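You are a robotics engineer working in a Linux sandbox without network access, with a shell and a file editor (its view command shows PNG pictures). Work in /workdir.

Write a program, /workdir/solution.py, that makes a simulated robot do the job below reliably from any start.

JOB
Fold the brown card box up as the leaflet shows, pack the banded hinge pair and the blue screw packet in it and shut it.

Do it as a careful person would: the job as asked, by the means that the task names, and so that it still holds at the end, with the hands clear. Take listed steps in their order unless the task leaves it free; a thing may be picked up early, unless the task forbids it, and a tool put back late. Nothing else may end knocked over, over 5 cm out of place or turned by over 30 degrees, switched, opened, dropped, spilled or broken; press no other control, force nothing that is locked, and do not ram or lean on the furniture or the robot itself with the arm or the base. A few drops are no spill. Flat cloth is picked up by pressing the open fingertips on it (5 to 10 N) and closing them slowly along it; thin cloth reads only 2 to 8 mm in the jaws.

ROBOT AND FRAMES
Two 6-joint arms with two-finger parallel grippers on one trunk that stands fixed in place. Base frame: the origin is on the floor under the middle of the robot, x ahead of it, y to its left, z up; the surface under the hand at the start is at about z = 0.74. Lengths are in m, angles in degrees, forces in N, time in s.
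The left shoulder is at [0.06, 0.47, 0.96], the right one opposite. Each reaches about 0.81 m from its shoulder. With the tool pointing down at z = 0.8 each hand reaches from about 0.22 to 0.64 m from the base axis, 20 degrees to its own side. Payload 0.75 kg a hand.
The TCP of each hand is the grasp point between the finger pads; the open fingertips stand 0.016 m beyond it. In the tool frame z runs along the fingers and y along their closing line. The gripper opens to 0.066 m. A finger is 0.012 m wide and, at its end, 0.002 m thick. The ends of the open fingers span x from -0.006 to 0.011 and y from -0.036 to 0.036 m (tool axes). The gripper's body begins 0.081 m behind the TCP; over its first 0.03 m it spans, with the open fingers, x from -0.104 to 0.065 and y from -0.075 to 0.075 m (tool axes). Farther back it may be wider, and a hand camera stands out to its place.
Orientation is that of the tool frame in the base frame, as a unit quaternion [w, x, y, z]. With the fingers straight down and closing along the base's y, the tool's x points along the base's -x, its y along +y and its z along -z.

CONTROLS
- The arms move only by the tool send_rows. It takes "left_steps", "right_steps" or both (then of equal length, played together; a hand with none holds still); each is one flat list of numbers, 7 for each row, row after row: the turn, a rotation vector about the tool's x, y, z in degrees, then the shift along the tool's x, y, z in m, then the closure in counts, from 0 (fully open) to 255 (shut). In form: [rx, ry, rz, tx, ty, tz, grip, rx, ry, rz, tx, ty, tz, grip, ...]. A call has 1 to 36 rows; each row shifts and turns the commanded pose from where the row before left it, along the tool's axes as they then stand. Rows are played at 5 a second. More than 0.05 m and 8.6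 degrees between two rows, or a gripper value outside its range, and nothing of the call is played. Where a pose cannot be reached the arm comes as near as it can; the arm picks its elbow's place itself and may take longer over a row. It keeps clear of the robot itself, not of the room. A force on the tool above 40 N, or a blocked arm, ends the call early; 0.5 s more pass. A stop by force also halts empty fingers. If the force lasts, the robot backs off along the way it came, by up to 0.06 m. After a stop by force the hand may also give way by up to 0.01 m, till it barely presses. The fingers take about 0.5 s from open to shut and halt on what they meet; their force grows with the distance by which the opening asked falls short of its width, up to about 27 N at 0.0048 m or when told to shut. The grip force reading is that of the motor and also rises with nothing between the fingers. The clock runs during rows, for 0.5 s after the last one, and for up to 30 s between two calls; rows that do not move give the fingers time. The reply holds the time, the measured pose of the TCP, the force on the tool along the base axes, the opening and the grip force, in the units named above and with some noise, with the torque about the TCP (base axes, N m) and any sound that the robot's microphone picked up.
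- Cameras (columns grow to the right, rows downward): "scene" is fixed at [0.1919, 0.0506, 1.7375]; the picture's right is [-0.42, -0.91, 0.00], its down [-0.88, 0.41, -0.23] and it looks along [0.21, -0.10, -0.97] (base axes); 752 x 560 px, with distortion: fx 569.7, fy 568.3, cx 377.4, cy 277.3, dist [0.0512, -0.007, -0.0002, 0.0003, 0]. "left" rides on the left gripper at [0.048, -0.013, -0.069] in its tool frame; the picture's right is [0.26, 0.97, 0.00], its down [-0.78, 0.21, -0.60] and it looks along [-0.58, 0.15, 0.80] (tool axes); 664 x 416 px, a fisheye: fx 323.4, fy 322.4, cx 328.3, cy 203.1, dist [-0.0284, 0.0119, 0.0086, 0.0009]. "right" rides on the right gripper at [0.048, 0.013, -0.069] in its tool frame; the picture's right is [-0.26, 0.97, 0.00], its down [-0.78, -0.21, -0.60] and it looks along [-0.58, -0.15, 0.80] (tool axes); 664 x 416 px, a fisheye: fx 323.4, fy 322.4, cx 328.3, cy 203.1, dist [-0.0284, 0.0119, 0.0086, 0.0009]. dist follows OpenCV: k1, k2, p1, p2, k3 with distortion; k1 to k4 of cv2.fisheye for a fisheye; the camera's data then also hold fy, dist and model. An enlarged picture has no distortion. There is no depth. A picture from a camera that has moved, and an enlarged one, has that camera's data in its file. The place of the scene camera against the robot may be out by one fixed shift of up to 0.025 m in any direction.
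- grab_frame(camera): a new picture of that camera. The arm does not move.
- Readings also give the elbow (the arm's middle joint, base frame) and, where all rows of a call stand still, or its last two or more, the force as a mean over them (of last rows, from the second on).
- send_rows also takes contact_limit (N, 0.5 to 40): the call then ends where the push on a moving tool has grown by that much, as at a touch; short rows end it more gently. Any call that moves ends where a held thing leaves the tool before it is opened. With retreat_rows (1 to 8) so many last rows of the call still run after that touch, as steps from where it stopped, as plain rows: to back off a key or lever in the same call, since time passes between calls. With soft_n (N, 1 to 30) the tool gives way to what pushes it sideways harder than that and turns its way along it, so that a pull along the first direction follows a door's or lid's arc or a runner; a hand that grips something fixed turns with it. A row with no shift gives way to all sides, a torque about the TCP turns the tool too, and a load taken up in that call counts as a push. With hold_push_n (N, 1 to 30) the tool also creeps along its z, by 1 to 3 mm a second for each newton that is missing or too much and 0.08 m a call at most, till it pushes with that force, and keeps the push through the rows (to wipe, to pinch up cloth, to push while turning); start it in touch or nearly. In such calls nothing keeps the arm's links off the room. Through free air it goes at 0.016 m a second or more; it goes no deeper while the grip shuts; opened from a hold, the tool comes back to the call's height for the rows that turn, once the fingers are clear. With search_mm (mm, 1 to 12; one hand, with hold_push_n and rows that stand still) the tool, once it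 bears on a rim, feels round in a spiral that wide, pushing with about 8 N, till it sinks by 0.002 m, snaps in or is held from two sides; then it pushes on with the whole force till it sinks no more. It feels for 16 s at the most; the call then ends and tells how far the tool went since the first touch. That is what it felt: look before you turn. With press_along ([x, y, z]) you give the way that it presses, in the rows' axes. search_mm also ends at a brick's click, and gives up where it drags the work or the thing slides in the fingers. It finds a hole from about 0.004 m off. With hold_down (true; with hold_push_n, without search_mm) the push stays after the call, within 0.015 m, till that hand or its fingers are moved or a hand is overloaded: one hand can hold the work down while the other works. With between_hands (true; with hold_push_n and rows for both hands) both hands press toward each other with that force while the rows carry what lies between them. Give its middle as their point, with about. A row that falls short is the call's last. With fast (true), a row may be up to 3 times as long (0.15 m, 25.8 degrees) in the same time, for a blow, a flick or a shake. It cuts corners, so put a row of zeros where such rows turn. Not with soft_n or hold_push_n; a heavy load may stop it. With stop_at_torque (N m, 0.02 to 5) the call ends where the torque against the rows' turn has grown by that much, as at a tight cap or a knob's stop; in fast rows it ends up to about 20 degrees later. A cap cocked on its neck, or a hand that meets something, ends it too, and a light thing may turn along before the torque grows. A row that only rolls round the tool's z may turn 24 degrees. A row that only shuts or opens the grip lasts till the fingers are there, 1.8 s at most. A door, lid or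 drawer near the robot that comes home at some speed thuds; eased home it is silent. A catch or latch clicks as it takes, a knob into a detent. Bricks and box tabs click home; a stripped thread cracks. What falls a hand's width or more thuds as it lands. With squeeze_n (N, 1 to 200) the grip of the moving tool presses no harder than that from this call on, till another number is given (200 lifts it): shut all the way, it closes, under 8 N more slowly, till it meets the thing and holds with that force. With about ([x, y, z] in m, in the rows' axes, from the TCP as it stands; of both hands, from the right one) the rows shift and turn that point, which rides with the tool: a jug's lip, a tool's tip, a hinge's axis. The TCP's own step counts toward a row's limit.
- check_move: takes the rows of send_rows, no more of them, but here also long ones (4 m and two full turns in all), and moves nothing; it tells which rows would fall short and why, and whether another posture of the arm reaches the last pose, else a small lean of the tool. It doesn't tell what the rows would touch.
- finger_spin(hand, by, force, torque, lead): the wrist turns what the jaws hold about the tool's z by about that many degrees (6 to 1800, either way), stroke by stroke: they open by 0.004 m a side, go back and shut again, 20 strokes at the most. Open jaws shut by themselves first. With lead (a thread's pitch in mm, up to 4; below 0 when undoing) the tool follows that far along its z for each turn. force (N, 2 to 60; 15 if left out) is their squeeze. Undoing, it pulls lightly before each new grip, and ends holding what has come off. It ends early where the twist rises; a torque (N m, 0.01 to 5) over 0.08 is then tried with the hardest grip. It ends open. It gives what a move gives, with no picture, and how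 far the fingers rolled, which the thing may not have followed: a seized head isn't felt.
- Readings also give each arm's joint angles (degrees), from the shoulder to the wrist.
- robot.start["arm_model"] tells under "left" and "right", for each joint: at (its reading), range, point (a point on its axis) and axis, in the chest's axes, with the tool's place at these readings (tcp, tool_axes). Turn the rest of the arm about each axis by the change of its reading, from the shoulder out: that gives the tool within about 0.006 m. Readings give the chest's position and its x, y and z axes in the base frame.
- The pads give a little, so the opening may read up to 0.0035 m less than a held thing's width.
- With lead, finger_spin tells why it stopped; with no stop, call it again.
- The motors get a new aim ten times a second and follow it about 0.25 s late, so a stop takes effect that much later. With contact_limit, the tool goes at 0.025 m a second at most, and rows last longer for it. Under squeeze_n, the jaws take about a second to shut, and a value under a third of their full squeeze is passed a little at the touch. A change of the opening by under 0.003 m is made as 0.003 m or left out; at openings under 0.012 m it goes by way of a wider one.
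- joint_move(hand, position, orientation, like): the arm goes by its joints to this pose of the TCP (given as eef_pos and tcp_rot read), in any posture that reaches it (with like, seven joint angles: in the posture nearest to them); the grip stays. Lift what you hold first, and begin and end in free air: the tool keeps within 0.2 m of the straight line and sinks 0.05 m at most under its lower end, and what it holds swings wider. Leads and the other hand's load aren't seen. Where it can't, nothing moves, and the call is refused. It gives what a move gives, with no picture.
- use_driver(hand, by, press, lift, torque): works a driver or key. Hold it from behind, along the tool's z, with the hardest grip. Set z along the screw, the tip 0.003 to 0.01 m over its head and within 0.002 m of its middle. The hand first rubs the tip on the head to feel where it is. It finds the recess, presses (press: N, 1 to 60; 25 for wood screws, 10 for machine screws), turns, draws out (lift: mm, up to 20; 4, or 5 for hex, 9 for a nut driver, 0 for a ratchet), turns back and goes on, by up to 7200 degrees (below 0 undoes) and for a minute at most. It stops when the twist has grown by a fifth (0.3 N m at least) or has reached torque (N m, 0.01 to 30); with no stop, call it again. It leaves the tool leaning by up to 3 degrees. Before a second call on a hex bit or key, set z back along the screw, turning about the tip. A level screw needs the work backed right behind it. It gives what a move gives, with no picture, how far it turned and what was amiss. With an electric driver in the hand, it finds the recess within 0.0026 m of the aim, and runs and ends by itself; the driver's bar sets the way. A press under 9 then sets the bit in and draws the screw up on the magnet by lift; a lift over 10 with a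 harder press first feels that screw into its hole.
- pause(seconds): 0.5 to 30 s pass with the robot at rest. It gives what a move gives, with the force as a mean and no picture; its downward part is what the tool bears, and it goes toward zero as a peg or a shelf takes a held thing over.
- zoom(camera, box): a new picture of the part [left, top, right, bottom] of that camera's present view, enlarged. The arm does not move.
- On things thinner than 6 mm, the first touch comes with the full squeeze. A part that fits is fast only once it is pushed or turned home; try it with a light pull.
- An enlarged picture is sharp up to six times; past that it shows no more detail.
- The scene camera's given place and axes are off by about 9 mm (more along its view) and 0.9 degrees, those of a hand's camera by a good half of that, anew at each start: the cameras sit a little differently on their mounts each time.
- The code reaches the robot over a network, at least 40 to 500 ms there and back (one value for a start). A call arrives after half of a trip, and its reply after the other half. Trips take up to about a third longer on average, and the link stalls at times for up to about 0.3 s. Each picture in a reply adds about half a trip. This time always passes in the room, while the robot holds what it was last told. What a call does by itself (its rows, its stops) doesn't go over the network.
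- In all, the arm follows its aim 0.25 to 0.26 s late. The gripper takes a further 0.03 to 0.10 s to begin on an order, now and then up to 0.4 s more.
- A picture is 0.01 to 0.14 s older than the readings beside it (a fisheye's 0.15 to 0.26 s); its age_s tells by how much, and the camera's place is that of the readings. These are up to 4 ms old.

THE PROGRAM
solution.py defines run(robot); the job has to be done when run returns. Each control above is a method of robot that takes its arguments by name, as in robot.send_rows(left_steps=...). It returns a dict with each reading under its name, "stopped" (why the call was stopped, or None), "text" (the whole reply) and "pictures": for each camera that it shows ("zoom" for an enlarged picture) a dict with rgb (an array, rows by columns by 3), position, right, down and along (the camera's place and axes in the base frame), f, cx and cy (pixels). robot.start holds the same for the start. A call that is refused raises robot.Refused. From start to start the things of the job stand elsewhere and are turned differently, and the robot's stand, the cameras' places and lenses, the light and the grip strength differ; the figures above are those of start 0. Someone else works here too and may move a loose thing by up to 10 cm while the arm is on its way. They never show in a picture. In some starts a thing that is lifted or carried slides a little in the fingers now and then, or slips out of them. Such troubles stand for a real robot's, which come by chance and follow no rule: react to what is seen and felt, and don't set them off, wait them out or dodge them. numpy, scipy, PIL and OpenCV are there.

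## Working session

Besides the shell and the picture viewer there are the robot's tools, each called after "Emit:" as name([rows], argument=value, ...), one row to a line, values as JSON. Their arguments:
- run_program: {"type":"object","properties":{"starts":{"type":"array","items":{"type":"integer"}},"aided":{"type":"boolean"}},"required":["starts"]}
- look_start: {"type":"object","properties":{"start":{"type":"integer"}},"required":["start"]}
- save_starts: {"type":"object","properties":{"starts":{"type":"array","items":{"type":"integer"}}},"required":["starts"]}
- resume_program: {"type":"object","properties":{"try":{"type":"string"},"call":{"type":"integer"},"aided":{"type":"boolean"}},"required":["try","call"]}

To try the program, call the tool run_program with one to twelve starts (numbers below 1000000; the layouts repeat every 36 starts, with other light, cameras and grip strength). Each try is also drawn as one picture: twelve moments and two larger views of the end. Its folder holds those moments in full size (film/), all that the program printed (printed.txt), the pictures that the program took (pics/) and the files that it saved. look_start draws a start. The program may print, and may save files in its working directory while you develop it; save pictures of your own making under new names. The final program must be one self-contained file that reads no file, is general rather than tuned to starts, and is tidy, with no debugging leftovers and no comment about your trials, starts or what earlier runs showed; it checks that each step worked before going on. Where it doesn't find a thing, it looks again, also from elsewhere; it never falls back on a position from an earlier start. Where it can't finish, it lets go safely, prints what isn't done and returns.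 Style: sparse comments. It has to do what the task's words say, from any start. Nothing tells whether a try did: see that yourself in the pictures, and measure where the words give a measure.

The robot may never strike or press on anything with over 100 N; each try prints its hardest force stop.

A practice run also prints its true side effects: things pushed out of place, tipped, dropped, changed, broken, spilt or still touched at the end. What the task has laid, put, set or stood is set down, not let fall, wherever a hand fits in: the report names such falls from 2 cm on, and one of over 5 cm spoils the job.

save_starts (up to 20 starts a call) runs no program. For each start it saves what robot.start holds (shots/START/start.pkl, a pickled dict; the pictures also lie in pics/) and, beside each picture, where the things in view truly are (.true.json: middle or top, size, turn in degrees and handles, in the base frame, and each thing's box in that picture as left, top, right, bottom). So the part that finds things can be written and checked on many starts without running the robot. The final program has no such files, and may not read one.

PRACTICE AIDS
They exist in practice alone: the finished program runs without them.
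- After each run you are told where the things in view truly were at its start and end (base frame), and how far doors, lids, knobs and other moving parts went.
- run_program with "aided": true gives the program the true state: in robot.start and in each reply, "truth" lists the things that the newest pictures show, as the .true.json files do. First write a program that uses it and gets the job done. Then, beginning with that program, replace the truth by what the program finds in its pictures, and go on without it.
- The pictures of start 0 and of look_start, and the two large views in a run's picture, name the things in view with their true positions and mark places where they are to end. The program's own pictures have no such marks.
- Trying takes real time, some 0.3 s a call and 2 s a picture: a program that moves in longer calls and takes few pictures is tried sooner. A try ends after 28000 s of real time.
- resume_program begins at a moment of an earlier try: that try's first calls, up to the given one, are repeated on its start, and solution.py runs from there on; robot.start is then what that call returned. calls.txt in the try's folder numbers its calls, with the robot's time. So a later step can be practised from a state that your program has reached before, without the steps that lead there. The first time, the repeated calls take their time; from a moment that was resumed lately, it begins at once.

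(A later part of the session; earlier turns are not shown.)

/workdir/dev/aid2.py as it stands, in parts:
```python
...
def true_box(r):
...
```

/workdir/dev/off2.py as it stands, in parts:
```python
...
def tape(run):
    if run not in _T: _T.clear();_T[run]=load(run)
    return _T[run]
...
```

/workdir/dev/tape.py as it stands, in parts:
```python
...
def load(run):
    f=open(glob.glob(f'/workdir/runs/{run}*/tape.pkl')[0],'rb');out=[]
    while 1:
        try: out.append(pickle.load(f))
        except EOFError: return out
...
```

View /tmp/s8.png

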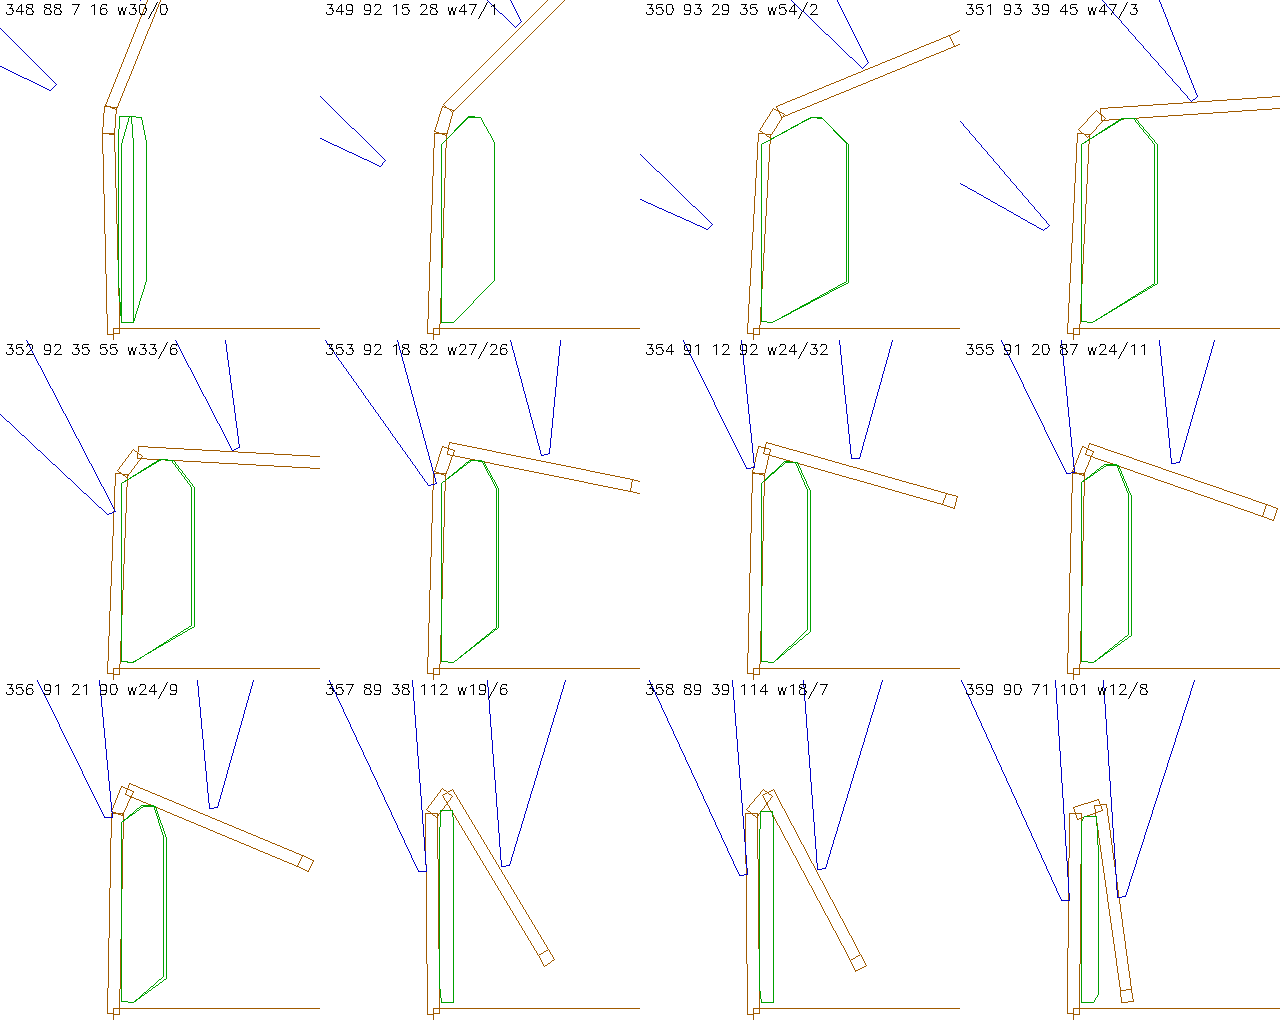

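```bash
cd /workdir/dev; python sec.py 053_start12 330 342; cp /tmp/a.png /tmp/s12.png; python sec.py 053_start3 335 347; cp /tmp/a.png /tmp/s3.png; grep -A24 -m1 'roll_front/sw' ../runs/053_start3/log.txt | cut -c1-150;  grep -A24 -m1 'roll_front/sw' ../runs/053_start27/log.txt | cut -c1-150 | tail -16
```

```text
328 roll_front/sw |r e[3,-1,-1] F[-2,-3,2] w30/0 @348,137,-4.4
329 roll_front/mo |r e[-2,0,-1] F[-1,-3,2] w30/0 @348,137,-4.4
330 roll_front/mo |r e[1,0,1] F[-2,-5,1] w30/0 fw85 @348,137,-4.4
331 roll_front/mo |r e[-1,-3,-4] F[-3,-4,1] w30/0 fw89 @348,137,-4.4
332 roll_front/mo |r e[0,-1,0] F[1,-2,4] w46/1 iw34 wt11 nfe94 ffe96 @348,137,-4.4
333 roll_front/mo |r e[0,1,3] F[2,3,5] w55/2 iw55 wt16 nfe99 fw92 ffe102 @348,137,-4.4
334 roll_front/mo |r e[-1,-2,0] F[0,-1,5] w48/2 iw100 nfe91 ffe94 @348,137,-4.4
335 roll_front/mo |r e[-1,2,6] F[0,-2,6] w31/4 iw110 ffe90 @348,137,-4.4
336 roll_front/mo |r e[-1,3,9] F[-4,-9,10] w24/21 iw116 wt21 ns84 @348,137,-4.4
337 roll_front/mo |r e[0,4,11] F[-4,-10,10] w18/20 iw118 wt33 fs86 @348,137,-4.4
338 roll_front/mo |r e[-1,3,10] F[-3,-7,10] w16/7 iw124 ns87 @348,137,-4.4
339 lock_front/mo |l e[3,0,-1] F[3,-2,-3] w0/0 @348,138,-4.4
340 lock_front/mo |l e[3,-1,-1] F[-4,2,2] w0/0 @348,138,-4.4
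341 lock_front/mo |l e[2,-1,3] F[3,-1,3] w0/0 @348,138,-4.4
342 lock_front/mo |l e[2,0,6] F[4,-1,31] w0/0 wt40 @348,138,-4.6
343 lock_front/mo |r e[-2,1,0] F[-2,-5,1] w15/8 iw91 wt77 fw89 fs88 @347,138,-4.3
344 lock_front/mo |l e[2,2,3] F[8,-5,32] w0/0 @347,138,-4.0
345 lock_front/mo |r e[-2,2,0] F[-2,-4,4] w15/8 @347,138,-4.0
346 lock_front/mo |l e[1,2,3] F[7,-6,34] w0/0 @347,138,-4.0
347 lock_front/mo |r e[-2,2,0] F[-1,0,4] w15/8 @347,138,-4.0
348 lock_front/mo |l e[1,3,3] F[7,-7,35] w0/0 @347,138,-4.0
349 lock_front/mo |r e[-3,2,0] F[-2,1,4] w15/8 @346,138,-4.0
350 lock_front/mo |l e[-1,2,-2] F[3,-2,-3] w0/0 iw108 wt72 @348,141,-4.5
351 lock_front/mo |l e[0,1,-2] F[4,-2,-3] w0/0 @348,141,-4.6
352 release/mo |r e[-3,1,-2] F[0,-2,2] w34/0 iw93 wt56 @347,133,-3.6
414 roll_front/mo |r e[0,1,6] F[-4,-12,5] w14/17 ns87 wt39 fs87 iw124 @339,148,-4.2
415 roll_front/mo |r e[0,1,6] F[0,-2,8] w14/10 @339,148,-4.0
416 lock_front/mo |l e[4,-2,-3] F[3,-2,-4] w0/0 @339,148,-4.2
417 lock_front/mo |l e[3,1,-1] F[-3,2,1] w0/0 wt42 @339,148,-4.2
418 lock_front/mo |l e[0,-1,-1] F[-3,2,3] w0/0 @339,148,-4.2
419 lock_front/mo |l e[1,1,0] F[8,-6,28] w0/0 wt69 iw109 @339,149,-4.2
420 lock_front/mo |r e[-1,-1,1] F[-1,-2,3] w10/8 @338,149,-4.1
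421 lock_front/mo |l e[0,2,0] F[8,-6,30] w0/0 @338,149,-4.0
422 lock_front/mo |r e[-2,0,0] F[-1,-1,3] w10/7 @338,149,-4.0
423 lock_front/mo |l e[0,2,1] F[6,-6,32] w0/0 @338,149,-4.0
424 lock_front/mo |r e[-2,0,-1] F[-1,2,4] w10/7 @338,149,-4.0
425 lock_front/mo |l e[0,2,1] F[8,-5,35] w0/0 @337,149,-3.6
426 lock_front/mo |r e[-3,0,-2] F[1,5,4] w10/7 @337,150,-3.8
427 lock_front/mo |l e[-1,0,0] F[2,-2,-3] w0/0 iw111 @337,150,-4.0
428 lock_front/mo |l e[-2,-2,-1] F[4,-2,-2] w0/0 @337,150,-4.0
429 release/mo |r e[-3,-1,-2] F[-2,-3,1] w34/1 fw87 wt52 iw97 @337,143,-3.3
```

View /tmp/s12.png

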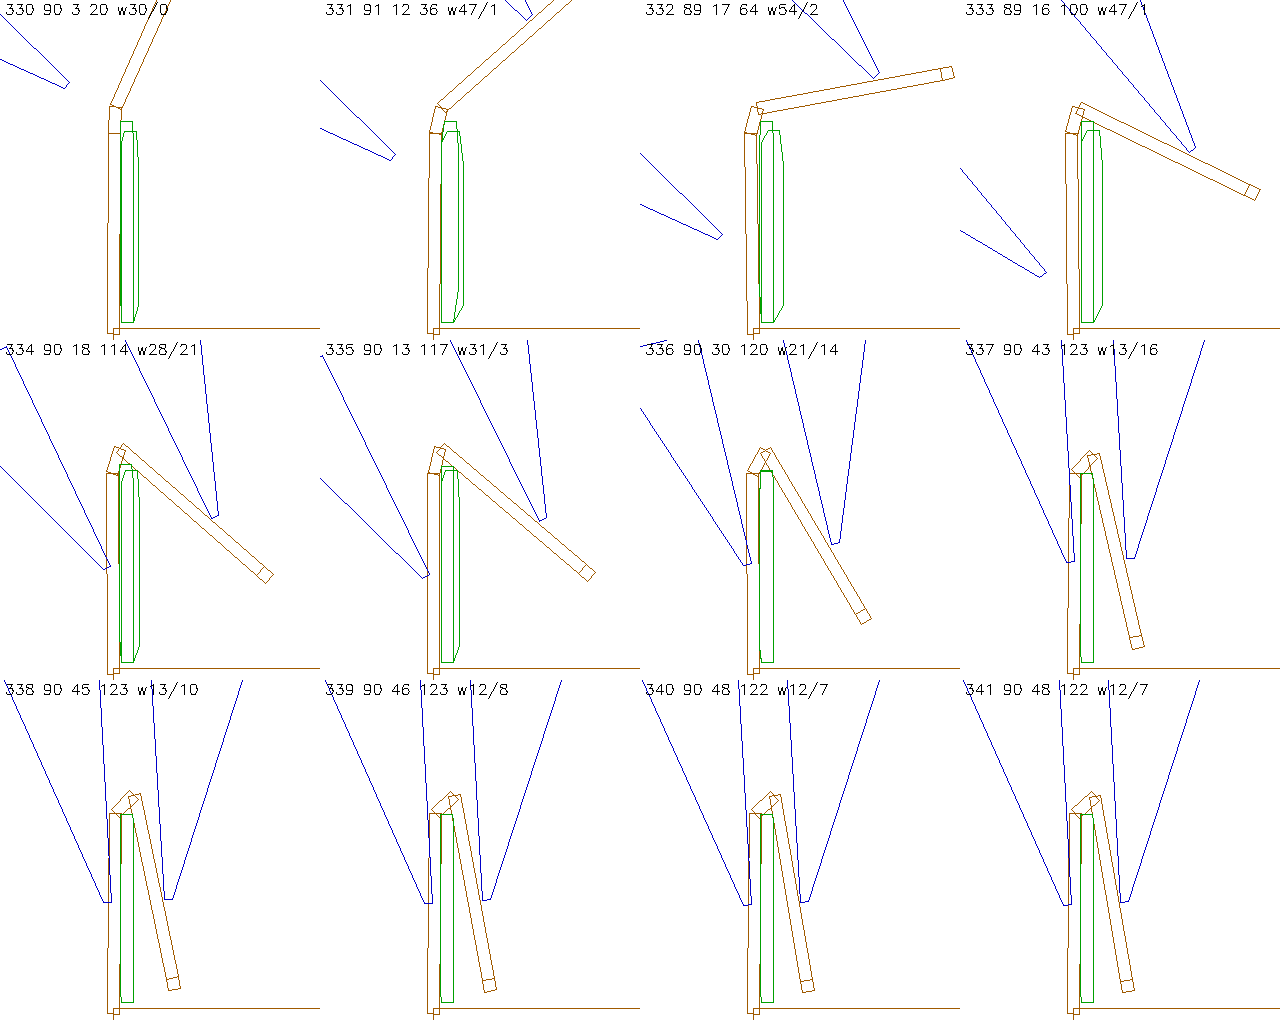

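View /tmp/s3.png

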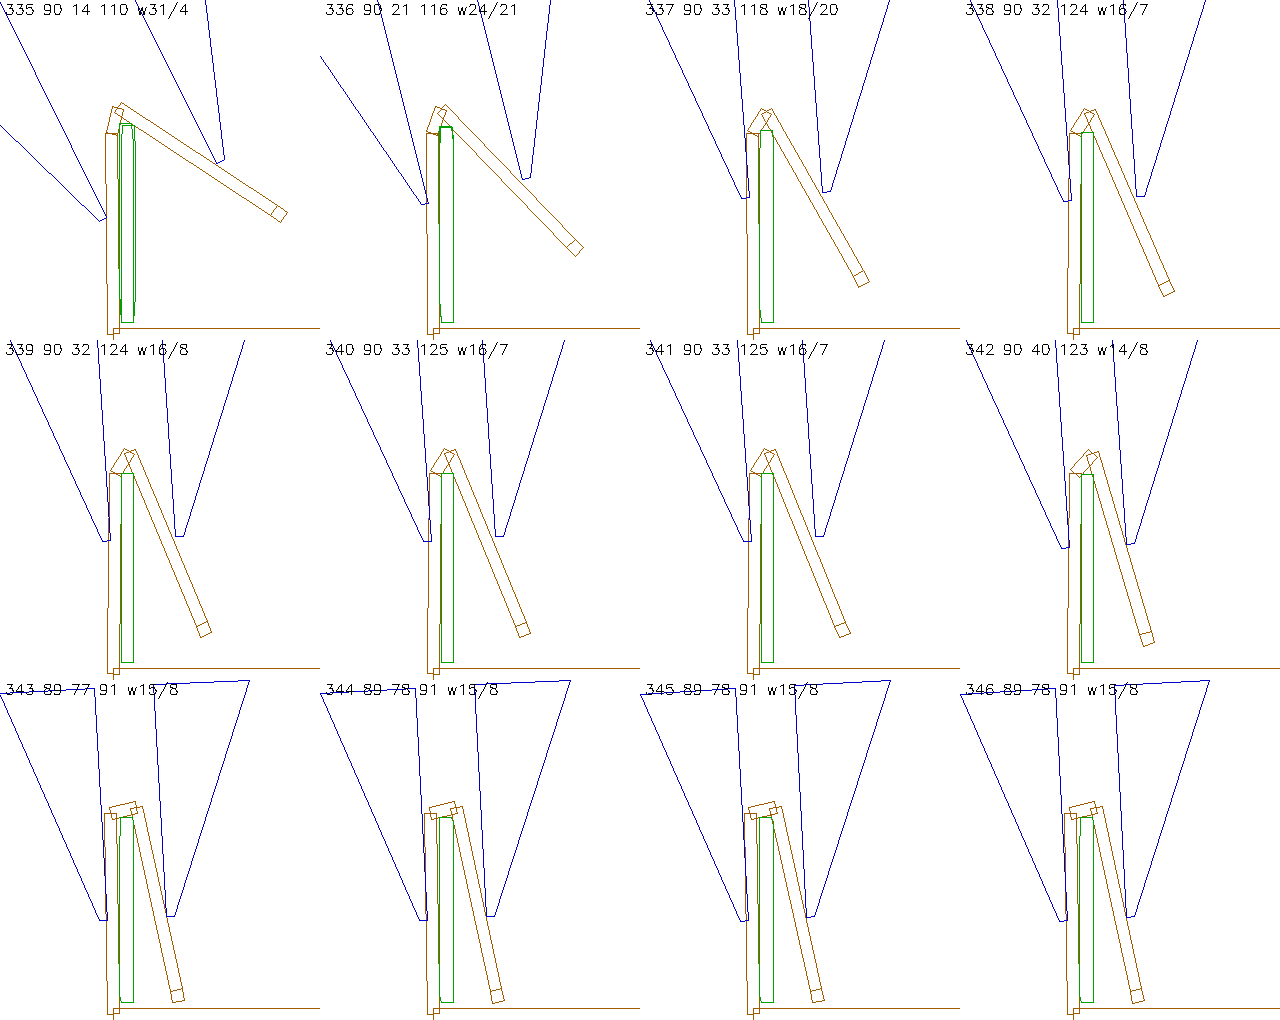

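```bash
cd /workdir/dev; for s in 3 8 12 27; do echo == $s; grep -E 'press_over|LOOK.* (fs|ns)' ../runs/053_start$s/log.txt | head -8 | cut -c1-130; done; for s in 11 24; do grep -B12 -m1 'roll_front/sw' ../runs/053_start$s/log.txt | cut -c1-150; done; cat aid2.py tape.py off2.py
```

```text
== 3
LOOK 94 t235 [-1.1 -0.5 -0.6] fs30-3  agree 0.93
LOOK 120 t283 [-0.7 -0.5 -0.5] fs43-24  agree 0.83
LOOK 133 t310 [-0.6 -0.4 -0.7] fs46+1  agree 0.94
LOOK 146 t338 [-0.6 -0.6 -0.4] fs65+1  agree 0.93
152 press_over/mo |l e[2,2,2] F[6,0,17] w22/7 ffe-23 fbe-23 fs145 @413,181,-2.0 !row 26 (left hand): SLIP
154 press_over/mo |l e[0,0,-2] F[-1,1,-2] w66/0 ffe-12 fbe-12 fs87 @409,181,-2.4
LOOK 158 t397 [-0.4 -0.7 -0.3] fs87+1 ffe-12+12 fbe-12+12  agree 0.86
LOOK 188 t459 [-0.7 -0.4 -0.7] ffe-12+12 fbe-12+12 ns38+1  agree 0.86
== 8
LOOK 99 t263 [ 1.4 -0.   0. ] fs13-3  agree 0.87
LOOK 137 t341 [1.4 0.2 0.1] fs40+4  agree 0.86
LOOK 150 t371 [ 1.2 -0.   0. ] fs62+3  agree 0.88
155 press_over/mo |l e[1,3,2] F[4,-2,16] w23/6 fbe-9 fs141 ffe-9 @391,182,2.4
157 press_over/mo |l e[2,-1,2] F[0,-1,-2] w64/0 fbe-12 fs87 ffe-12 @388,181,2.4
LOOK 161 t430 [ 1.3  0.1 -0. ] fs87+0  agree 0.82
LOOK 200 t517 [ 1.2  0.  -0.2] ns37+0  agree 0.83
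LOOK 213 t549 [ 2.  -0.2  0. ] ns64+1  agree 0.76
== 12
LOOK 95 t246 [0.7 0.1 0.3] fs15-0  agree 0.98
LOOK 134 t322 [-0.1 -0.   0.5] fs39+0  agree 0.97
LOOK 147 t352 [0.3 0.1 0.6] fs70+1  agree 0.97
152 press_over/mo |l e[2,2,3] F[6,-2,17] w22/7 fbe-18 ffe-17 fs145 @408,185,0.7
154 press_over/mo |l e[0,0,0] F[-1,0,-2] w66/0 fs89 @404,184,0.2
LOOK 158 t411 [0.5 0.3 0.6] fs89+0 ffe-19+19 fbe-19+19  agree 0.89
LOOK 187 t475 [ 0.4  0.2 -0.1] ffe-19+19 fbe-19+19 ns39+1  agree 0.88
LOOK 200 t506 [ 0.5  0.1 -0. ] ffe-19+19 fbe-19+19 ns72-0  agree 0.88
== 27
LOOK 151 t356 [ 0.4  0.3 -0.2] fs22-2  agree 0.97
LOOK 177 t404 [-0.2  0.7  0.5] fs33-14  agree 0.93
LOOK 190 t432 [0.2 0.6 0.4] fs35+1  agree 0.98
LOOK 203 t463 [-0.2  0.1  0.3] fs60+2  agree 0.98
208 press_over/mo |l e[1,2,3] F[6,-3,16] w23/8 fs142 fbe-10 ffe-10 @370,181,1.6
210 press_over/mo |l e[1,-2,2] F[-1,1,-2] w64/0 fs89 fbe-14 ffe-14 @368,180,1.3
LOOK 214 t519 [-0.2  0.4  0.4] fs89+1 ffe-14+14 fbe-14+14  agree 0.89
LOOK 252 t599 [ 0.5  0.2 -0.5] ffe-14+14 fbe-14+14 ns36-1  agree 0.87
LOOK 327 t954 [0.5 0.5 0.5] fw50+1 iw16+2  agree 0.85
328 hold/sw |l e[3,2,1] F[-2,2,0] w66/0 |r e[-3,-1,2] F[4,2,1] w66/0 @397,198,-1.6
329 hold/mo |l e[0,0,-1] F[1,-2,1] w66/0 @397,198,-1.6
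330 hold/mo |l e[0,0,2] F[3,-2,16] w66/0 @397,198,-1.6
331 tow/to |l e[6,10,3] F[5,5,16] w65/0 fw46 @353,153,-3.4
332 tow/to |l e[4,7,3] F[4,4,13] w65/0 @345,138,-3.4
333 slide/mo |l e[-1,0,2] F[-1,1,-3] w66/0 @342,137,-3.6
334 look/st |l e[-1,1,1] F[3,1,0] w66/0 |r e[4,1,-1] F[-2,-2,1] w66/0 @342,137,-4.0
LOOK 337 t975 [0.4 1.4 0.4]  agree 0.67
338 hold/sw |l e[2,1,1] F[-2,3,1] w16/0 |r e[0,-1,-1] F[3,2,1] w66/0 @342,137,-3.6
339 hold/mo |l e[0,-1,1] F[-3,1,1] w0/19 @342,137,-3.6
340 hold/mo |l e[1,-1,3] F[1,-2,23] w0/18 @343,137,-3.6
341 roll_front/sw |r e[1,2,3] F[-2,-3,2] w30/0 @343,137,-3.6
LOOK 376 t1016 [ 0.4 -0.3 -0.4] fw49+3 iw18-3  agree 0.79
377 hold/sw |l e[0,-1,2] F[-2,2,0] w66/0 |r e[0,-1,3] F[3,2,1] w66/0 @398,197,1.8
378 hold/mo |l e[-4,1,-3] F[-1,0,2] w66/0 @398,197,1.8
379 hold/mo |l e[0,0,-1] F[-2,0,18] w65/0 @398,197,1.8
380 tow/to |l e[7,7,-1] F[6,3,13] w66/0 fw45 @356,153,-1.3
381 tow/to |l e[5,7,-1] F[3,5,10] w66/0 @346,145,-1.6
382 slide/mo |l e[1,-1,0] F[-1,0,-3] w66/0 @343,143,-1.8
383 look/st |l e[1,0,1] F[4,1,0] w66/0 |r e[2,3,1] F[-2,-3,-1] w66/0 @343,143,-2.0
LOOK 386 t1036 [-0.5 -0.3 -0.2]  agree 0.61
387 hold/sw |l e[-1,-1,-1] F[0,0,2] w0/13 |r e[-1,-2,-3] F[4,1,0] w66/0 @343,143,-1.8
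388 hold/mo |l e[1,1,0] F[-3,1,3] w0/13 @343,143,-1.8
389 hold/mo |l e[-1,2,-1] F[2,0,22] w0/14 @343,143,-1.8
390 roll_front/sw |r e[1,0,4] F[-3,-2,2] w30/0 @343,143,-1.8
"""Dev only: truth access and printing."""
import numpy as np
from prog import *
np.set_printoptions(precision=1,suppress=True,linewidth=200)
PIV={'back wall':(0,71.6),'near side':(-86.5,0),'front wall':(0,-71.6),'far side':(86.5,0)}
def rename(n): return n.replace('brown card box ','').replace('left','near').replace('right','far').replace('lid wing','wing').replace('lid flap','flap')
def truth(r): return {rename(t['name']):t for t in r.get('truth',[])}
def true_box(r):
    T=truth(r)
    if 'brown card box' not in T: return None
    A=[(0,0)];B=[T['brown card box']['centre'][:2]]
    for n,v in PIV.items():
        if n in T: A.append(v);B.append(T[n]['pivot'][:2])
    A=np.array(A,float);B=np.array(B)*1000;a=A-A.mean(0);b=B-B.mean(0)
    yaw=atan((a[:,0]*b[:,1]-a[:,1]*b[:,0]).sum(),(a*b).sum()) if len(A)>2 else T['brown card box']['yaw']
    return Box(*(B.mean(0)-rz(yaw)[:2,:2]@A.mean(0)),yaw,{n:t['now'] for n,t in T.items() if 'now' in t and n in PANELS})
def short(n): return ''.join(x[0] for x in n.split()) if ' ' in n else n
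def overlay(view,box,scale=.6):
    im=np.clip(view.rgb,0,255).astype(np.uint8)[...,::-1].copy();im[view.known==0]//=3
    for c in cv2.findContours(view.card,cv2.RETR_LIST,cv2.CHAIN_APPROX_NONE)[0]: im[c[:,0,1],c[:,0,0]]=(255,160,0)
    if box is not None:
        o=view.outline(box)
        if o:
            for (u,v),m in zip(view.project(np.vstack(list(box.place(o).values()))),view.misses(box,o)): cv2.circle(im,(int(round(u)),int(round(v))),1,(0,255,0) if abs(m)<2 else (0,0,255),-1)
    return cv2.resize(im,(int(920*scale),int(620*scale)),interpolation=cv2.INTER_AREA)
def sheet(ims,n=3,path='/tmp/a.png'):
    ims=list(ims)
    while len(ims)%n: ims.append(ims[0]*0)
    cv2.imwrite(path,np.vstack([np.hstack(ims[i:i+n]) for i in range(0,len(ims),n)]))
"""Dev only: records a try's replies, and on resume_program replays them so the program regains its own state."""
import pickle, os, sys, glob, builtins, numpy as np, cv2, copy
def pack(r):
    r=dict(r);r['pictures']={k:{**c,'rgb':cv2.imencode('.png',c['rgb'],[cv2.IMWRITE_PNG_COMPRESSION,1])[1]} for k,c in r.get('pictures',{}).items()};return r
def unpack(r):
    r=dict(r);r['pictures']={k:{**c,'rgb':cv2.imdecode(c['rgb'],1)} for k,c in r['pictures'].items()};return r
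def load(run):
    f=open(glob.glob(f'/workdir/runs/{run}*/tape.pkl')[0],'rb');out=[]
    while 1:
        try: out.append(pickle.load(f))
        except EOFError: return out
class Tape:
    def __init__(s,robot,old=None):
        s.robot=robot;s.old=old or [];s.n=0;s.out=open('tape.pkl','wb') if robot else None;s.say=builtins.print;s.warned=False
        if robot:
            s.Refused=robot.Refused
            if robot.start['t']>0:
                run,n=open('/workdir/dev/resume.txt').read().split();s.old=load(run)[:int(n)+1]
                assert abs(s.old[-1][2]['t']-robot.start['t'])<0.6,(s.old[-1][2]['t'],robot.start['t'])
                builtins.print=lambda *a,**k: s.say(*a,**k) if s.n>=len(s.old)-1 else None
        else: s.Refused=RuntimeError
        s.start=unpack(s.old[0][2]) if s.old else robot.start
        s.keep('start',{},s.start)
    def keep(s,name,k,r):
        if s.out: pickle.dump((name,k,pack(r)),s.out);s.out.flush()
    def __getattr__(s,name):
        def call(**k):
            if s.n+1<len(s.old):
                s.n+=1;n0,k0,r=s.old[s.n];assert n0==name,(s.n,n0,name)
                for a in k:
                    if a.endswith('steps') and not s.warned and (a not in k0 or len(k[a])!=len(k0[a]) or np.abs(np.array(k[a])-k0[a]).max()>1e-3): s.say('REPLAY DIFFERS at call',s.n);s.warned=True
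                if s.out: pickle.dump((n0,k0,r),s.out)
                return unpack(r)
            if not s.robot: raise SystemExit('tape ends')
            r=getattr(s.robot,name)(**k);s.n+=1;s.keep(name,k,r);return r
        return call

class Count:
    """No replay: only records, numbering the calls on from the resumed one."""
    def __init__(s,robot):
        s.robot=robot;s.start=robot.start;s.Refused=robot.Refused;s.stage,s.n=None,0;s.out=open('tape.pkl','wb')
        if robot.start['t']>0: s.stage,n=open('/workdir/dev/resume.txt').read().split();s.n=int(n)
        if s.stage: s.start={**s.start,'pictures':unpack(pickle.load(open(f"/workdir/runs/{s.stage.split('@')[1]}/tape.pkl",'rb'))[2])['pictures']}
        for i in range(s.n+1): pickle.dump(('start',{},pack(s.start) if i in(0,s.n) else {**s.start,'pictures':{}}),s.out)
    def __getattr__(s,name):
        def call(**k):
            r=s.last=getattr(s.robot,name)(**k);s.n+=1;pickle.dump((name,k,pack(r)),s.out);s.out.flush();return r
        return call
"""Offline: rebuilds the views of a logged look."""
import sys,glob,pickle;sys.path.insert(0,'/workdir/dev')
from aid2 import *
from tape import load,unpack
_T={}
def job(run):
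    j=Job.__new__(Job);f=sorted(glob.glob(f'/workdir/runs/{run}*/state_*.pkl'));d=pickle.load(open([x for x in f if 'get_ready' not in x][0],'rb'));j.__dict__.update(d);return j
def tape(run):
    if run not in _T: _T.clear();_T[run]=load(run)
    return _T[run]
def view(j,run,n):
    T=tape(run);name,k,r=T[n];r=unpack(r);m=n
    while 'left_eef_pos' not in T[m][2]: m-=1
    pic=r['pictures']['zoom' if name=='zoom' else k['camera']]
    return j.placed(View(pic,k['camera'],{h:a.joints(T[m][2]) for h,a in j.arms.items()}))
def looks(run): return pickle.load(open(glob.glob(f'/workdir/runs/{run}*/looks.pkl')[0],'rb'))
def views(j,run,n): return [view(j,run,i) for i in (n-2,n-1,n)]
def plot_map(j,room=None):
    im=np.uint8(np.dstack([j.bare*160,(j.needed_room() if room is None else room)*90,(j.room==0)*255]))
    for it in j.items.values(): im[covered(it.footprint(),j.bare)>0]=255
    im=np.ascontiguousarray(im[::-1,::-1])
    for x in range(200,760,100):
        for y in range(-400,330,100): cv2.drawMarker(im,(int(im.shape[1]-(y+470)/CELL),int(im.shape[0]-(x-170)/CELL)),(0,255,255),0,9 if y else 20)
    return im
```

```bash
cd /workdir/dev; cat > t24.py <<'E'
from off2 import *
import re
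for d in sorted(glob.glob(f'/workdir/runs/{sys.argv[1]}*')):
    run=d.split('/')[-1];L=[l for l in open(d+'/log.txt') if re.match(r'\d+ ',l)];T=tape(run);A={};print(run);last=0;prev=''
    for l in L:
        n=int(l.split()[0])
        for i in range(last,n+1): b=true_box(T[i][2]);A.update(b.angles if b else {})
        last=n;tag=l.split()[1]
        if A.get('far side',0)>70 and ('look' in tag or 'press_over' in tag or 'roll_front/sw' in tag or (len(sys.argv)>2 and 'fold_ear' in tag)):
            print('  ',n,tag[:9],'t%d'%T[n][2]['t'],'%.0f %.0f |'%(A['far side'],A['near side']),*['%.0f'%A[f'{s} {e} ear'] for s in('far','near') for e in('front','back')],end=';' if len(sys.argv)<3 else '\n')
        if 'roll_front' in tag: break
    print()
E
python t24.py 053_start8 1 | head -60; python t24.py 053 | awk -F';' '{print $(NF-1)}'
```

```text
053_start8
   155 press_ove t388 141 0 | -9 -9 0 0
   157 press_ove t425 87 0 | -12 -12 0 0
   158 look/st t429 87 0 | -12 -12 0 0
   168 look/st t450 87 0 | -12 -12 0 0
   184 look/st t482 87 21 | -12 -12 0 0
   197 look/st t516 87 37 | -12 -12 0 0
   210 look/st t549 87 64 | -12 -12 0 0
   218 press_ove t566 87 142 | -12 -12 -16 -16
   220 press_ove t603 87 86 | -12 -12 -9 -9
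   221 look/st t608 87 86 | -12 -12 -9 -9
   235 look/st t639 86 77 | -12 -12 -9 -9
   243 fold_ear/ t658 86 77 | -12 -12 -9 -9
   244 fold_ear/ t660 86 77 | -12 -12 -9 -9
   245 fold_ear/ t662 87 77 | -6 -12 -9 -9
   246 fold_ear/ t668 82 77 | 156 -12 -9 -9
   248 fold_ear/ t683 80 77 | 100 -12 -9 -9
   249 fold_ear/ t685 80 77 | 94 -12 -9 -9
   250 fold_ear/ t687 80 77 | 94 -12 -9 -9
   251 fold_ear/ t693 80 77 | 94 -12 -9 -9
   252 fold_ear/ t695 80 77 | 94 -12 -9 -9
   253 fold_ear/ t697 84 77 | 94 -1 -9 -9
   254 fold_ear/ t703 82 77 | 94 154 -9 -9
   256 fold_ear/ t719 80 77 | 94 92 -9 -9
   257 fold_ear/ t720 80 77 | 94 92 -9 -9
   258 fold_ear/ t722 80 77 | 94 92 -9 -9
   260 look/st t732 80 77 | 94 92 -9 -9
   267 fold_ear/ t745 80 77 | 94 92 -9 -9
   268 fold_ear/ t747 80 77 | 94 92 -9 -9
   269 fold_ear/ t749 80 87 | 94 92 3 -9
   270 fold_ear/ t756 80 83 | 94 92 151 -9
   272 fold_ear/ t772 80 83 | 94 92 96 -9
   273 fold_ear/ t773 80 83 | 94 92 90 -9
   274 fold_ear/ t776 80 83 | 94 92 90 -9
   275 fold_ear/ t780 80 83 | 94 92 90 -9
   276 fold_ear/ t782 80 83 | 94 92 90 -9
   277 fold_ear/ t785 80 84 | 94 92 90 -0
   278 fold_ear/ t792 80 82 | 94 92 90 152
   280 fold_ear/ t808 80 80 | 94 92 90 97
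   281 fold_ear/ t810 80 80 | 94 92 90 90
   282 fold_ear/ t812 80 80 | 94 92 90 90
   285 look/st t824 80 80 | 94 92 90 90
   303 look/st t866 80 80 | 94 92 90 90
   313 look/st t886 80 80 | 94 92 89 90
   328 look/st t930 80 80 | 94 91 90 90
   338 look/st t952 80 80 | 93 91 89 90
   345 roll_fron t966 80 80 | 93 91 89 90

053_start11
   341 roll_fron t988 82 85 | 93 93 88 88
053_start12
   327 roll_fron t900 86 82 | 91 93 88 90
053_start19
   386 roll_fron t1017 81 82 | 93 92 88 90
053_start24
   390 roll_fron t1048 83 83 | 94 92 89 89
053_start27
   405 roll_fron t1044 86 84 | 92 89 88 90
053_start3
   328 roll_fron t878 84 82 | 91 92 88 88
053_start5awk: cmd. line:1: (FILENAME=- FNR=14) fatal: attempt to access field -1
```

```bash
cd /workdir/dev; cat ed.py; python - <<'E'
from ed import *
import re
s=open('tape.py').read()
s=s.replace("""        if robot.start['t']>0: s.stage,n=open('/workdir/dev/resume.txt').read().split();s.n=int(n)
""","""        if robot.start['t']>0:
            L=[l.split() for l in open('/workdir/dev/resume.txt') if l.strip()];s.stage,n=min(L,key=lambda l:abs(float(l[2])-robot.start['t']))[:2];s.n=int(n)
""")
open('tape.py','w').write(s)
open('res.py','w').write('''"""res.py stage@run:call ... writes resume.txt"""
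import sys;from tape import load
o=open('/workdir/dev/resume.txt','w')
for a in sys.argv[1:]:
    k,n=a.split(':');T=load(k.split('@')[1]);print(k,n,T[int(n)][2]['t'],T[int(n)][0],file=o)
o.close();print(open('/workdir/dev/resume.txt').read())
''')
E
for s in 3 8 11 27; do echo == $s; grep -E 'look/st|roll_front/sw' ../runs/053_start$s/log.txt | grep -B1 roll_front | grep look | cut -c1-110; done; cat chk.py
```

```text
def sub(f,a,b):
    s=open(f).read();assert s.count(a)==1,(f,a,s.count(a));open(f,'w').write(s.replace(a,b))
def between(f,a,b,new):
    s=open(f).read();i=s.index(a);j=s.index(b,i) if b else len(s);open(f,'w').write(s[:i]+new+s[j:])
== 3
321 look/st |l e[-1,0,0] F[3,1,0] w66/0 |r e[1,1,-1] F[-2,-4,-3] w66/0 @348,137,-4.4
354 look/st |l e[-1,2,-2] F[3,0,1] w66/0 |r e[0,0,3] F[4,4,0] w66/0 @347,146,-4.1
397 look/st |l e[-2,2,-3] F[5,0,0] w66/0 |r e[1,0,-2] F[-2,-2,0] w66/0 @349,142,-2.9
431 look/st |l e[1,-1,1] F[3,1,1] w66/0 |r e[1,-1,0] F[-3,-3,-2] w66/0 @354,147,-3.1
== 8
338 look/st |l e[1,0,1] F[3,0,0] w66/0 |r e[1,2,1] F[-2,-4,0] w66/0 @350,141,0.5
371 look/st |l e[-4,1,-3] F[3,0,0] w66/0 |r e[0,0,3] F[3,5,0] w66/0 @345,148,0.7
405 look/st |l e[-1,1,1] F[2,1,1] w66/0 |r e[2,1,-1] F[-3,-2,-2] w66/0 @349,144,3.2
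439 look/st |l e[-1,0,2] F[3,2,1] w66/0 |r e[2,1,0] F[-2,-3,-1] w66/0 @348,147,4.2
== 11
334 look/st |l e[-1,1,1] F[3,1,0] w66/0 |r e[4,1,-1] F[-2,-2,1] w66/0 @342,137,-4.0
368 look/st |l e[-1,-1,-1] F[4,2,0] w66/0 |r e[2,0,2] F[-1,-2,-1] w66/0 @352,144,-4.0
394 look/st |l e[2,0,0] F[4,2,1] w66/0 |r e[1,4,1] F[-2,-3,0] w64/0 @342,142,-7.0
428 look/st |l e[0,-1,1] F[5,1,0] w66/0 |r e[1,0,1] F[-2,-2,0] w66/0 @349,145,-9.0
== 27
398 look/st |l e[-1,1,1] F[3,0,2] w66/0 |r e[1,1,-1] F[-3,-3,-1] w66/0 @338,148,-4.0
431 look/st |l e[1,3,2] F[2,0,-1] w66/0 |r e[0,0,4] F[3,5,1] w66/0 fw52 wt39 iw73 ffe89 @335,137,-2.0
475 look/st |l e[0,0,0] F[3,1,0] w66/0 |r e[3,1,0] F[-2,-3,-1] w66/0 @341,144,0.0
"""Dry run: reach, joint limits, and clearance between the arms and to the table."""
import sys;sys.path.insert(0,'/workdir/dev')
from aid2 import *
import os, hand, itertools, pickle
from scipy.spatial import cKDTree
def cloud(P):
    out=[P]
    for i,j in itertools.combinations(range(len(P)),2):
        n=int(norm(P[i]-P[j])/8)+1;out.append(P[i]+(P[j]-P[i])*np.linspace(0,1,n+1)[:,None])
    A=np.vstack(out);return A[np.unique((A/6).round(),axis=0,return_index=True)[1]]
CL={}
def body(arm,way):
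    g=int(round(way.gap/6)*6)
    if g not in CL: CL[g]={n:cloud(P*1000)-TIP for n,P in hand.parts(g/1000).items()}
    B={n:(way.tip+P@way.R.T,0) for n,P in CL[g].items()};pts=arm.chain(arm.q)[3];B['arm']=(np.linspace(pts[3],pts[2],20),45);return B
class Fake:
    n=0;stage=None
    def __init__(s): s.start=pickle.load(open('/workdir/shots/25/start.pkl','rb'))
    def __getattr__(s,n): return lambda **k: s.start
class Dry(Job):
    worst={};rows=0
    def play(s,paths,**k):
        n=max(len(p) for p in paths.values());s.rows+=n+4
        for i in range(n):
            for h,p in paths.items():
                a=s.arms[h];q0=a.q;a.row(p[min(i,len(p)-1)]);w=a.way
                s.low(h[0]+' limit',min((a.q-LOWEST).min(),(HIGHEST-a.q).min()),'q%d'%(1+np.minimum(a.q-LOWEST,HIGHEST-a.q).argmin()));s.low(h[0]+' jump',-np.abs(a.q-q0).max())
                s.low(h[0]+' reach',606-norm(a.chain(a.q)[3][3]-a.shoulder));s.low(h[0]+' q5',abs(a.q[4]))
                B=body(a,w);s.low(h[0]+' table',*min((P[:,2].min()-r-TABLE,n) for n,(P,r) in B.items() if n[0]!='f'))
                s.low(h[0]+' body',min((P[P[:,2]<860,0].min(initial=999)-r for P,r in B.values()))-172)
                if h=='right':
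                    rod=np.array([(x,-168,z) for x in range(337,490,10) for z in(770,800,830,868)]);T=cKDTree(rod);s.low('r rod',*min((T.query(P,distance_upper_bound=90)[0].min()-r,n) for n,(P,r) in B.items()))
            if i%2==0 and norm(s.arms['left'].way.tip-s.arms['right'].way.tip)<400:
                A,B=(body(a,a.way) for a in s.arms.values())
                T={m:(cKDTree(P),r) for m,(P,r) in B.items()};s.low('hands',*min((t.query(P,distance_upper_bound=40+r+r2)[0].min()-r-r2,n+'/'+m) for n,(P,r2) in A.items() for m,(t,r) in T.items()))
        f=sys._getframe(1)
        while f.f_code.co_name in('move','swing','stand','park','come','leave','survey'): f=f.f_back
        lim={'limit':5,'jump':-14,'reach':10,'q5':8,'table':12,'body':12,'hands':25,'rod':20}
        bad=[f'{k} {v:.0f}{n}' for k,(v,n) in s.worst.items() if v<lim[k.split()[-1]]]
        if bad: print(f.f_code.co_name,f.f_lineno,bad)
        s.worst.clear()
    def low(s,k,v,n=''):
        if v<s.worst.get(k,(1e9,))[0]: s.worst[k]=(v,n)
    def settle(s,h): pass
    def tip(s,h): return s.arms[h].way[:2]
    def miss(s,h): return np.zeros(3)
    def gap(s,h): return s.arms[h].way.gap or 9
    def attempt(s,*m):
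        for f in m: f()
    def lock_front(s): super().lock_front();s.box=s.box.folded({'front wall':90})
    def look(s,*names,**k):
        s.stand(**{h:s.post(h) for h in HANDS})
        for n in names:
            a=s.box.angle(n);s.box=s.box.folded({n:{'front wall':max(a,47),'inner wall':17,'back wall':max(a,36),'lid':a}.get(n,next((b for b in(42,64,95) if b>a+1),95))})
if __name__=='__main__':
    j=Dry(Fake());j.box=Box(*eval(os.environ.get('B','420,120,17')),{});j.outer_x=int(sys.argv[1]);j.park(*HANDS)
    for n in sys.argv[2:] or ['raise_sides','fold_ears','fold_front','crease_lid','raise_lid','shut']: print('##',n,j.rows//5);getattr(j,n)()
```

```bash
cd /workdir/dev; sed -n '/## raise_sides/,$p' ../runs/053_start5/log.txt | cut -c1-200 | head -50; sed -n '/## clear_way/,/## raise_sides/p' ../runs/053_start12/log.txt | cut -c1-220 | head -40
```

```text
## raise_sides 56 t143
57 hold/sw |l e[-2,0,0] F[-5,2,1] w0/25 |r e[0,0,2] F[3,3,2] w66/0 @373,156,177.8
58 hold/mo |l e[0,0,-1] F[0,1,1] w0/25 @373,156,177.8
59 hold/mo |l e[0,0,1] F[-2,0,16] w0/25 @374,155,177.8
60 hold/sw |r e[-2,-1,-1] F[-2,-6,2] w0/24 @374,155,177.8
61 hold/mo |r e[-2,0,-2] F[0,1,2] w0/23 @374,155,177.8
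62 hold/mo |r e[-1,2,0] F[3,9,11] w0/23 @374,155,177.8
63 tow/to |l e[0,0,0] F[6,3,6] w0/25 |r e[0,0,0] F[-7,-13,13] w0/24 @329,214,-149.5 !left hand out of reach, approached as far as the arm can: row 25 (row 25: the arm would meet the robot's body; shor
ATTEMPT a hand fell short
64 back_out/mo |l e[-2,-1,0] F[4,-1,0] w12/0 @328,214,-149.3
65 back_out/mo |l e[-4,0,-1] F[2,-1,-4] w12/0 @328,215,-149.2
66 back_out/mo |l e[-3,1,0] F[0,0,-4] w12/0 @328,215,-149.4
67 back_out/mo |r e[0,2,0] F[-3,-4,10] w11/0 @329,214,-149.0
68 back_out/mo |r e[-2,-2,-21] F[4,7,-2] w12/0 @328,211,-149.5
69 back_out/mo |r e[-2,-3,-21] F[-1,-1,-3] w12/0 @328,211,-149.5
70 look/st |l e[-3,-1,0] F[-3,-1,-1] w66/0 |r e[0,0,-17] F[3,4,2] w66/0 @328,211,-149.5
74 look/st |l e[0,2,0] F[-2,-2,0] w66/0 |r e[-2,-4,-5] F[0,1,-3] w66/0 @328,211,-149.5
78 look/st |l e[-2,0,-1] F[4,1,-1] w66/0 |r e[1,0,-2] F[-3,-4,-2] w66/0 @328,211,-149.5
LOOK 81 t184 [0.1 0.5 0.3]  agree 0.90
82 hold/sw |l e[0,2,0] F[-3,1,1] w0/23 |r e[-2,-1,3] F[3,2,2] w66/0 @328,211,-149.5
83 hold/mo |l e[1,0,1] F[1,0,2] w0/23 @328,211,-149.5
84 hold/mo |l e[0,0,1] F[-2,-1,18] w0/23 @328,211,-149.5
85 hold/sw |r e[-1,-2,-6] F[-2,-9,0] w0/25 @328,211,-149.5
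86 hold/mo |r e[0,0,-2] F[2,0,2] w0/25 @328,211,-149.5
87 hold/mo |r e[0,0,0] F[2,3,8] w0/25 @328,211,-149.5 !right hand out of reach, approached as far as the arm can: row 5 (row 5: the arm would meet the robot's body; short by 0.005 m and !UPSET a hand 
ATTEMPT a hand fell short
88 back_out/mo |l e[0,0,0] F[0,1,17] w11/0 nfe2 @328,211,-149.5
89 back_out/mo |l e[-8,3,-14] F[1,-2,-3] w12/0 @327,212,-149.0
90 back_out/mo |l e[-6,2,-13] F[0,0,-4] w12/0 @327,212,-149.0
91 back_out/mo |r e[0,0,0] F[1,4,9] w12/0 @327,212,-149.0
92 back_out/mo |r e[-1,-4,-9] F[4,9,-1] w12/0 @326,210,-148.5
93 back_out/mo |r e[-1,-2,-11] F[-1,-2,-2] w12/0 @326,210,-148.5
94 look/st |l e[-2,0,-7] F[2,2,-1] w66/0 |r e[-2,-1,-8] F[3,5,1] w66/0 @326,210,-148.5
LOOK 97 t214 [-0.1  0.6 -0.1]  agree 0.90
98 hold/sw |l e[1,0,0] F[-3,1,2] w0/25 |r e[-1,2,-2] F[3,1,1] w66/0 @326,210,-148.5
99 hold/mo |l e[-1,1,0] F[1,0,3] w0/25 @326,210,-148.5
100 hold/mo |l e[1,0,1] F[1,0,20] w0/25 @326,210,-148.7
101 hold/sw |r e[-1,-2,-3] F[-4,-10,-1] w0/24 @326,210,-148.7
102 hold/mo |r e[1,0,0] F[0,1,1] w0/24 @326,210,-148.7
103 hold/mo |r e[0,0,0] F[1,2,4] w0/25 @326,210,-148.7 !right hand out of reach, approached as far as the arm can: row 4 (row 4: the arm would meet the robot's body; short by 0.004 m and !UPSET a hand
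ATTEMPT a hand fell short
104 back_out/mo |l e[0,0,0] F[-1,-1,14] w11/0 @326,210,-148.7
105 back_out/mo |l e[-11,4,-14] F[1,-1,-2] w12/0 @324,211,-148.0
106 back_out/mo |l e[-6,4,-14] F[-1,0,-4] w12/0 @324,211,-148.0
107 back_out/mo |r e[-1,1,0] F[0,0,5] w12/0 @325,211,-147.9
108 back_out/mo |r e[-3,-2,-12] F[3,8,-2] w12/0 @324,209,-147.9
109 back_out/mo |r e[-2,-1,-10] F[1,1,-2] w12/0 @324,209,-147.9
110 look/st |l e[-1,2,-8] F[3,1,0] w66/0 |r e[-2,1,-8] F[3,6,0] w66/0 @324,209,-148.0
LOOK 113 t243 [0.  0.3 0.3]  agree 0.90
114 hold/sw |l e[1,0,3] F[-4,1,1] w0/25 |r e[2,0,0] F[4,2,1] w66/0 @324,209,-147.9
## clear_way 43 t132
44 scan/sw |l e[-1,-2,-2] F[-1,-1,1] w66/0 @415,127,-16.0
45 scan/st |r e[1,-1,-5] F[-3,-3,-2] w66/0 @415,127,-16.0
48 scan/st |r e[-1,0,1] F[2,6,0] w66/0 @415,127,-16.0
51 scan/st |r e[0,-2,-4] F[4,3,1] w66/0 @415,127,-16.0
MAP 53 hinge [ 389.  -150.5  162. ] [-1.   0.5] 0 z749 tilt0
MAP 53 screw [605.  37.  88.] [-1.  0.] 1 z751 tilt0
## raise_sides 53 t149
```

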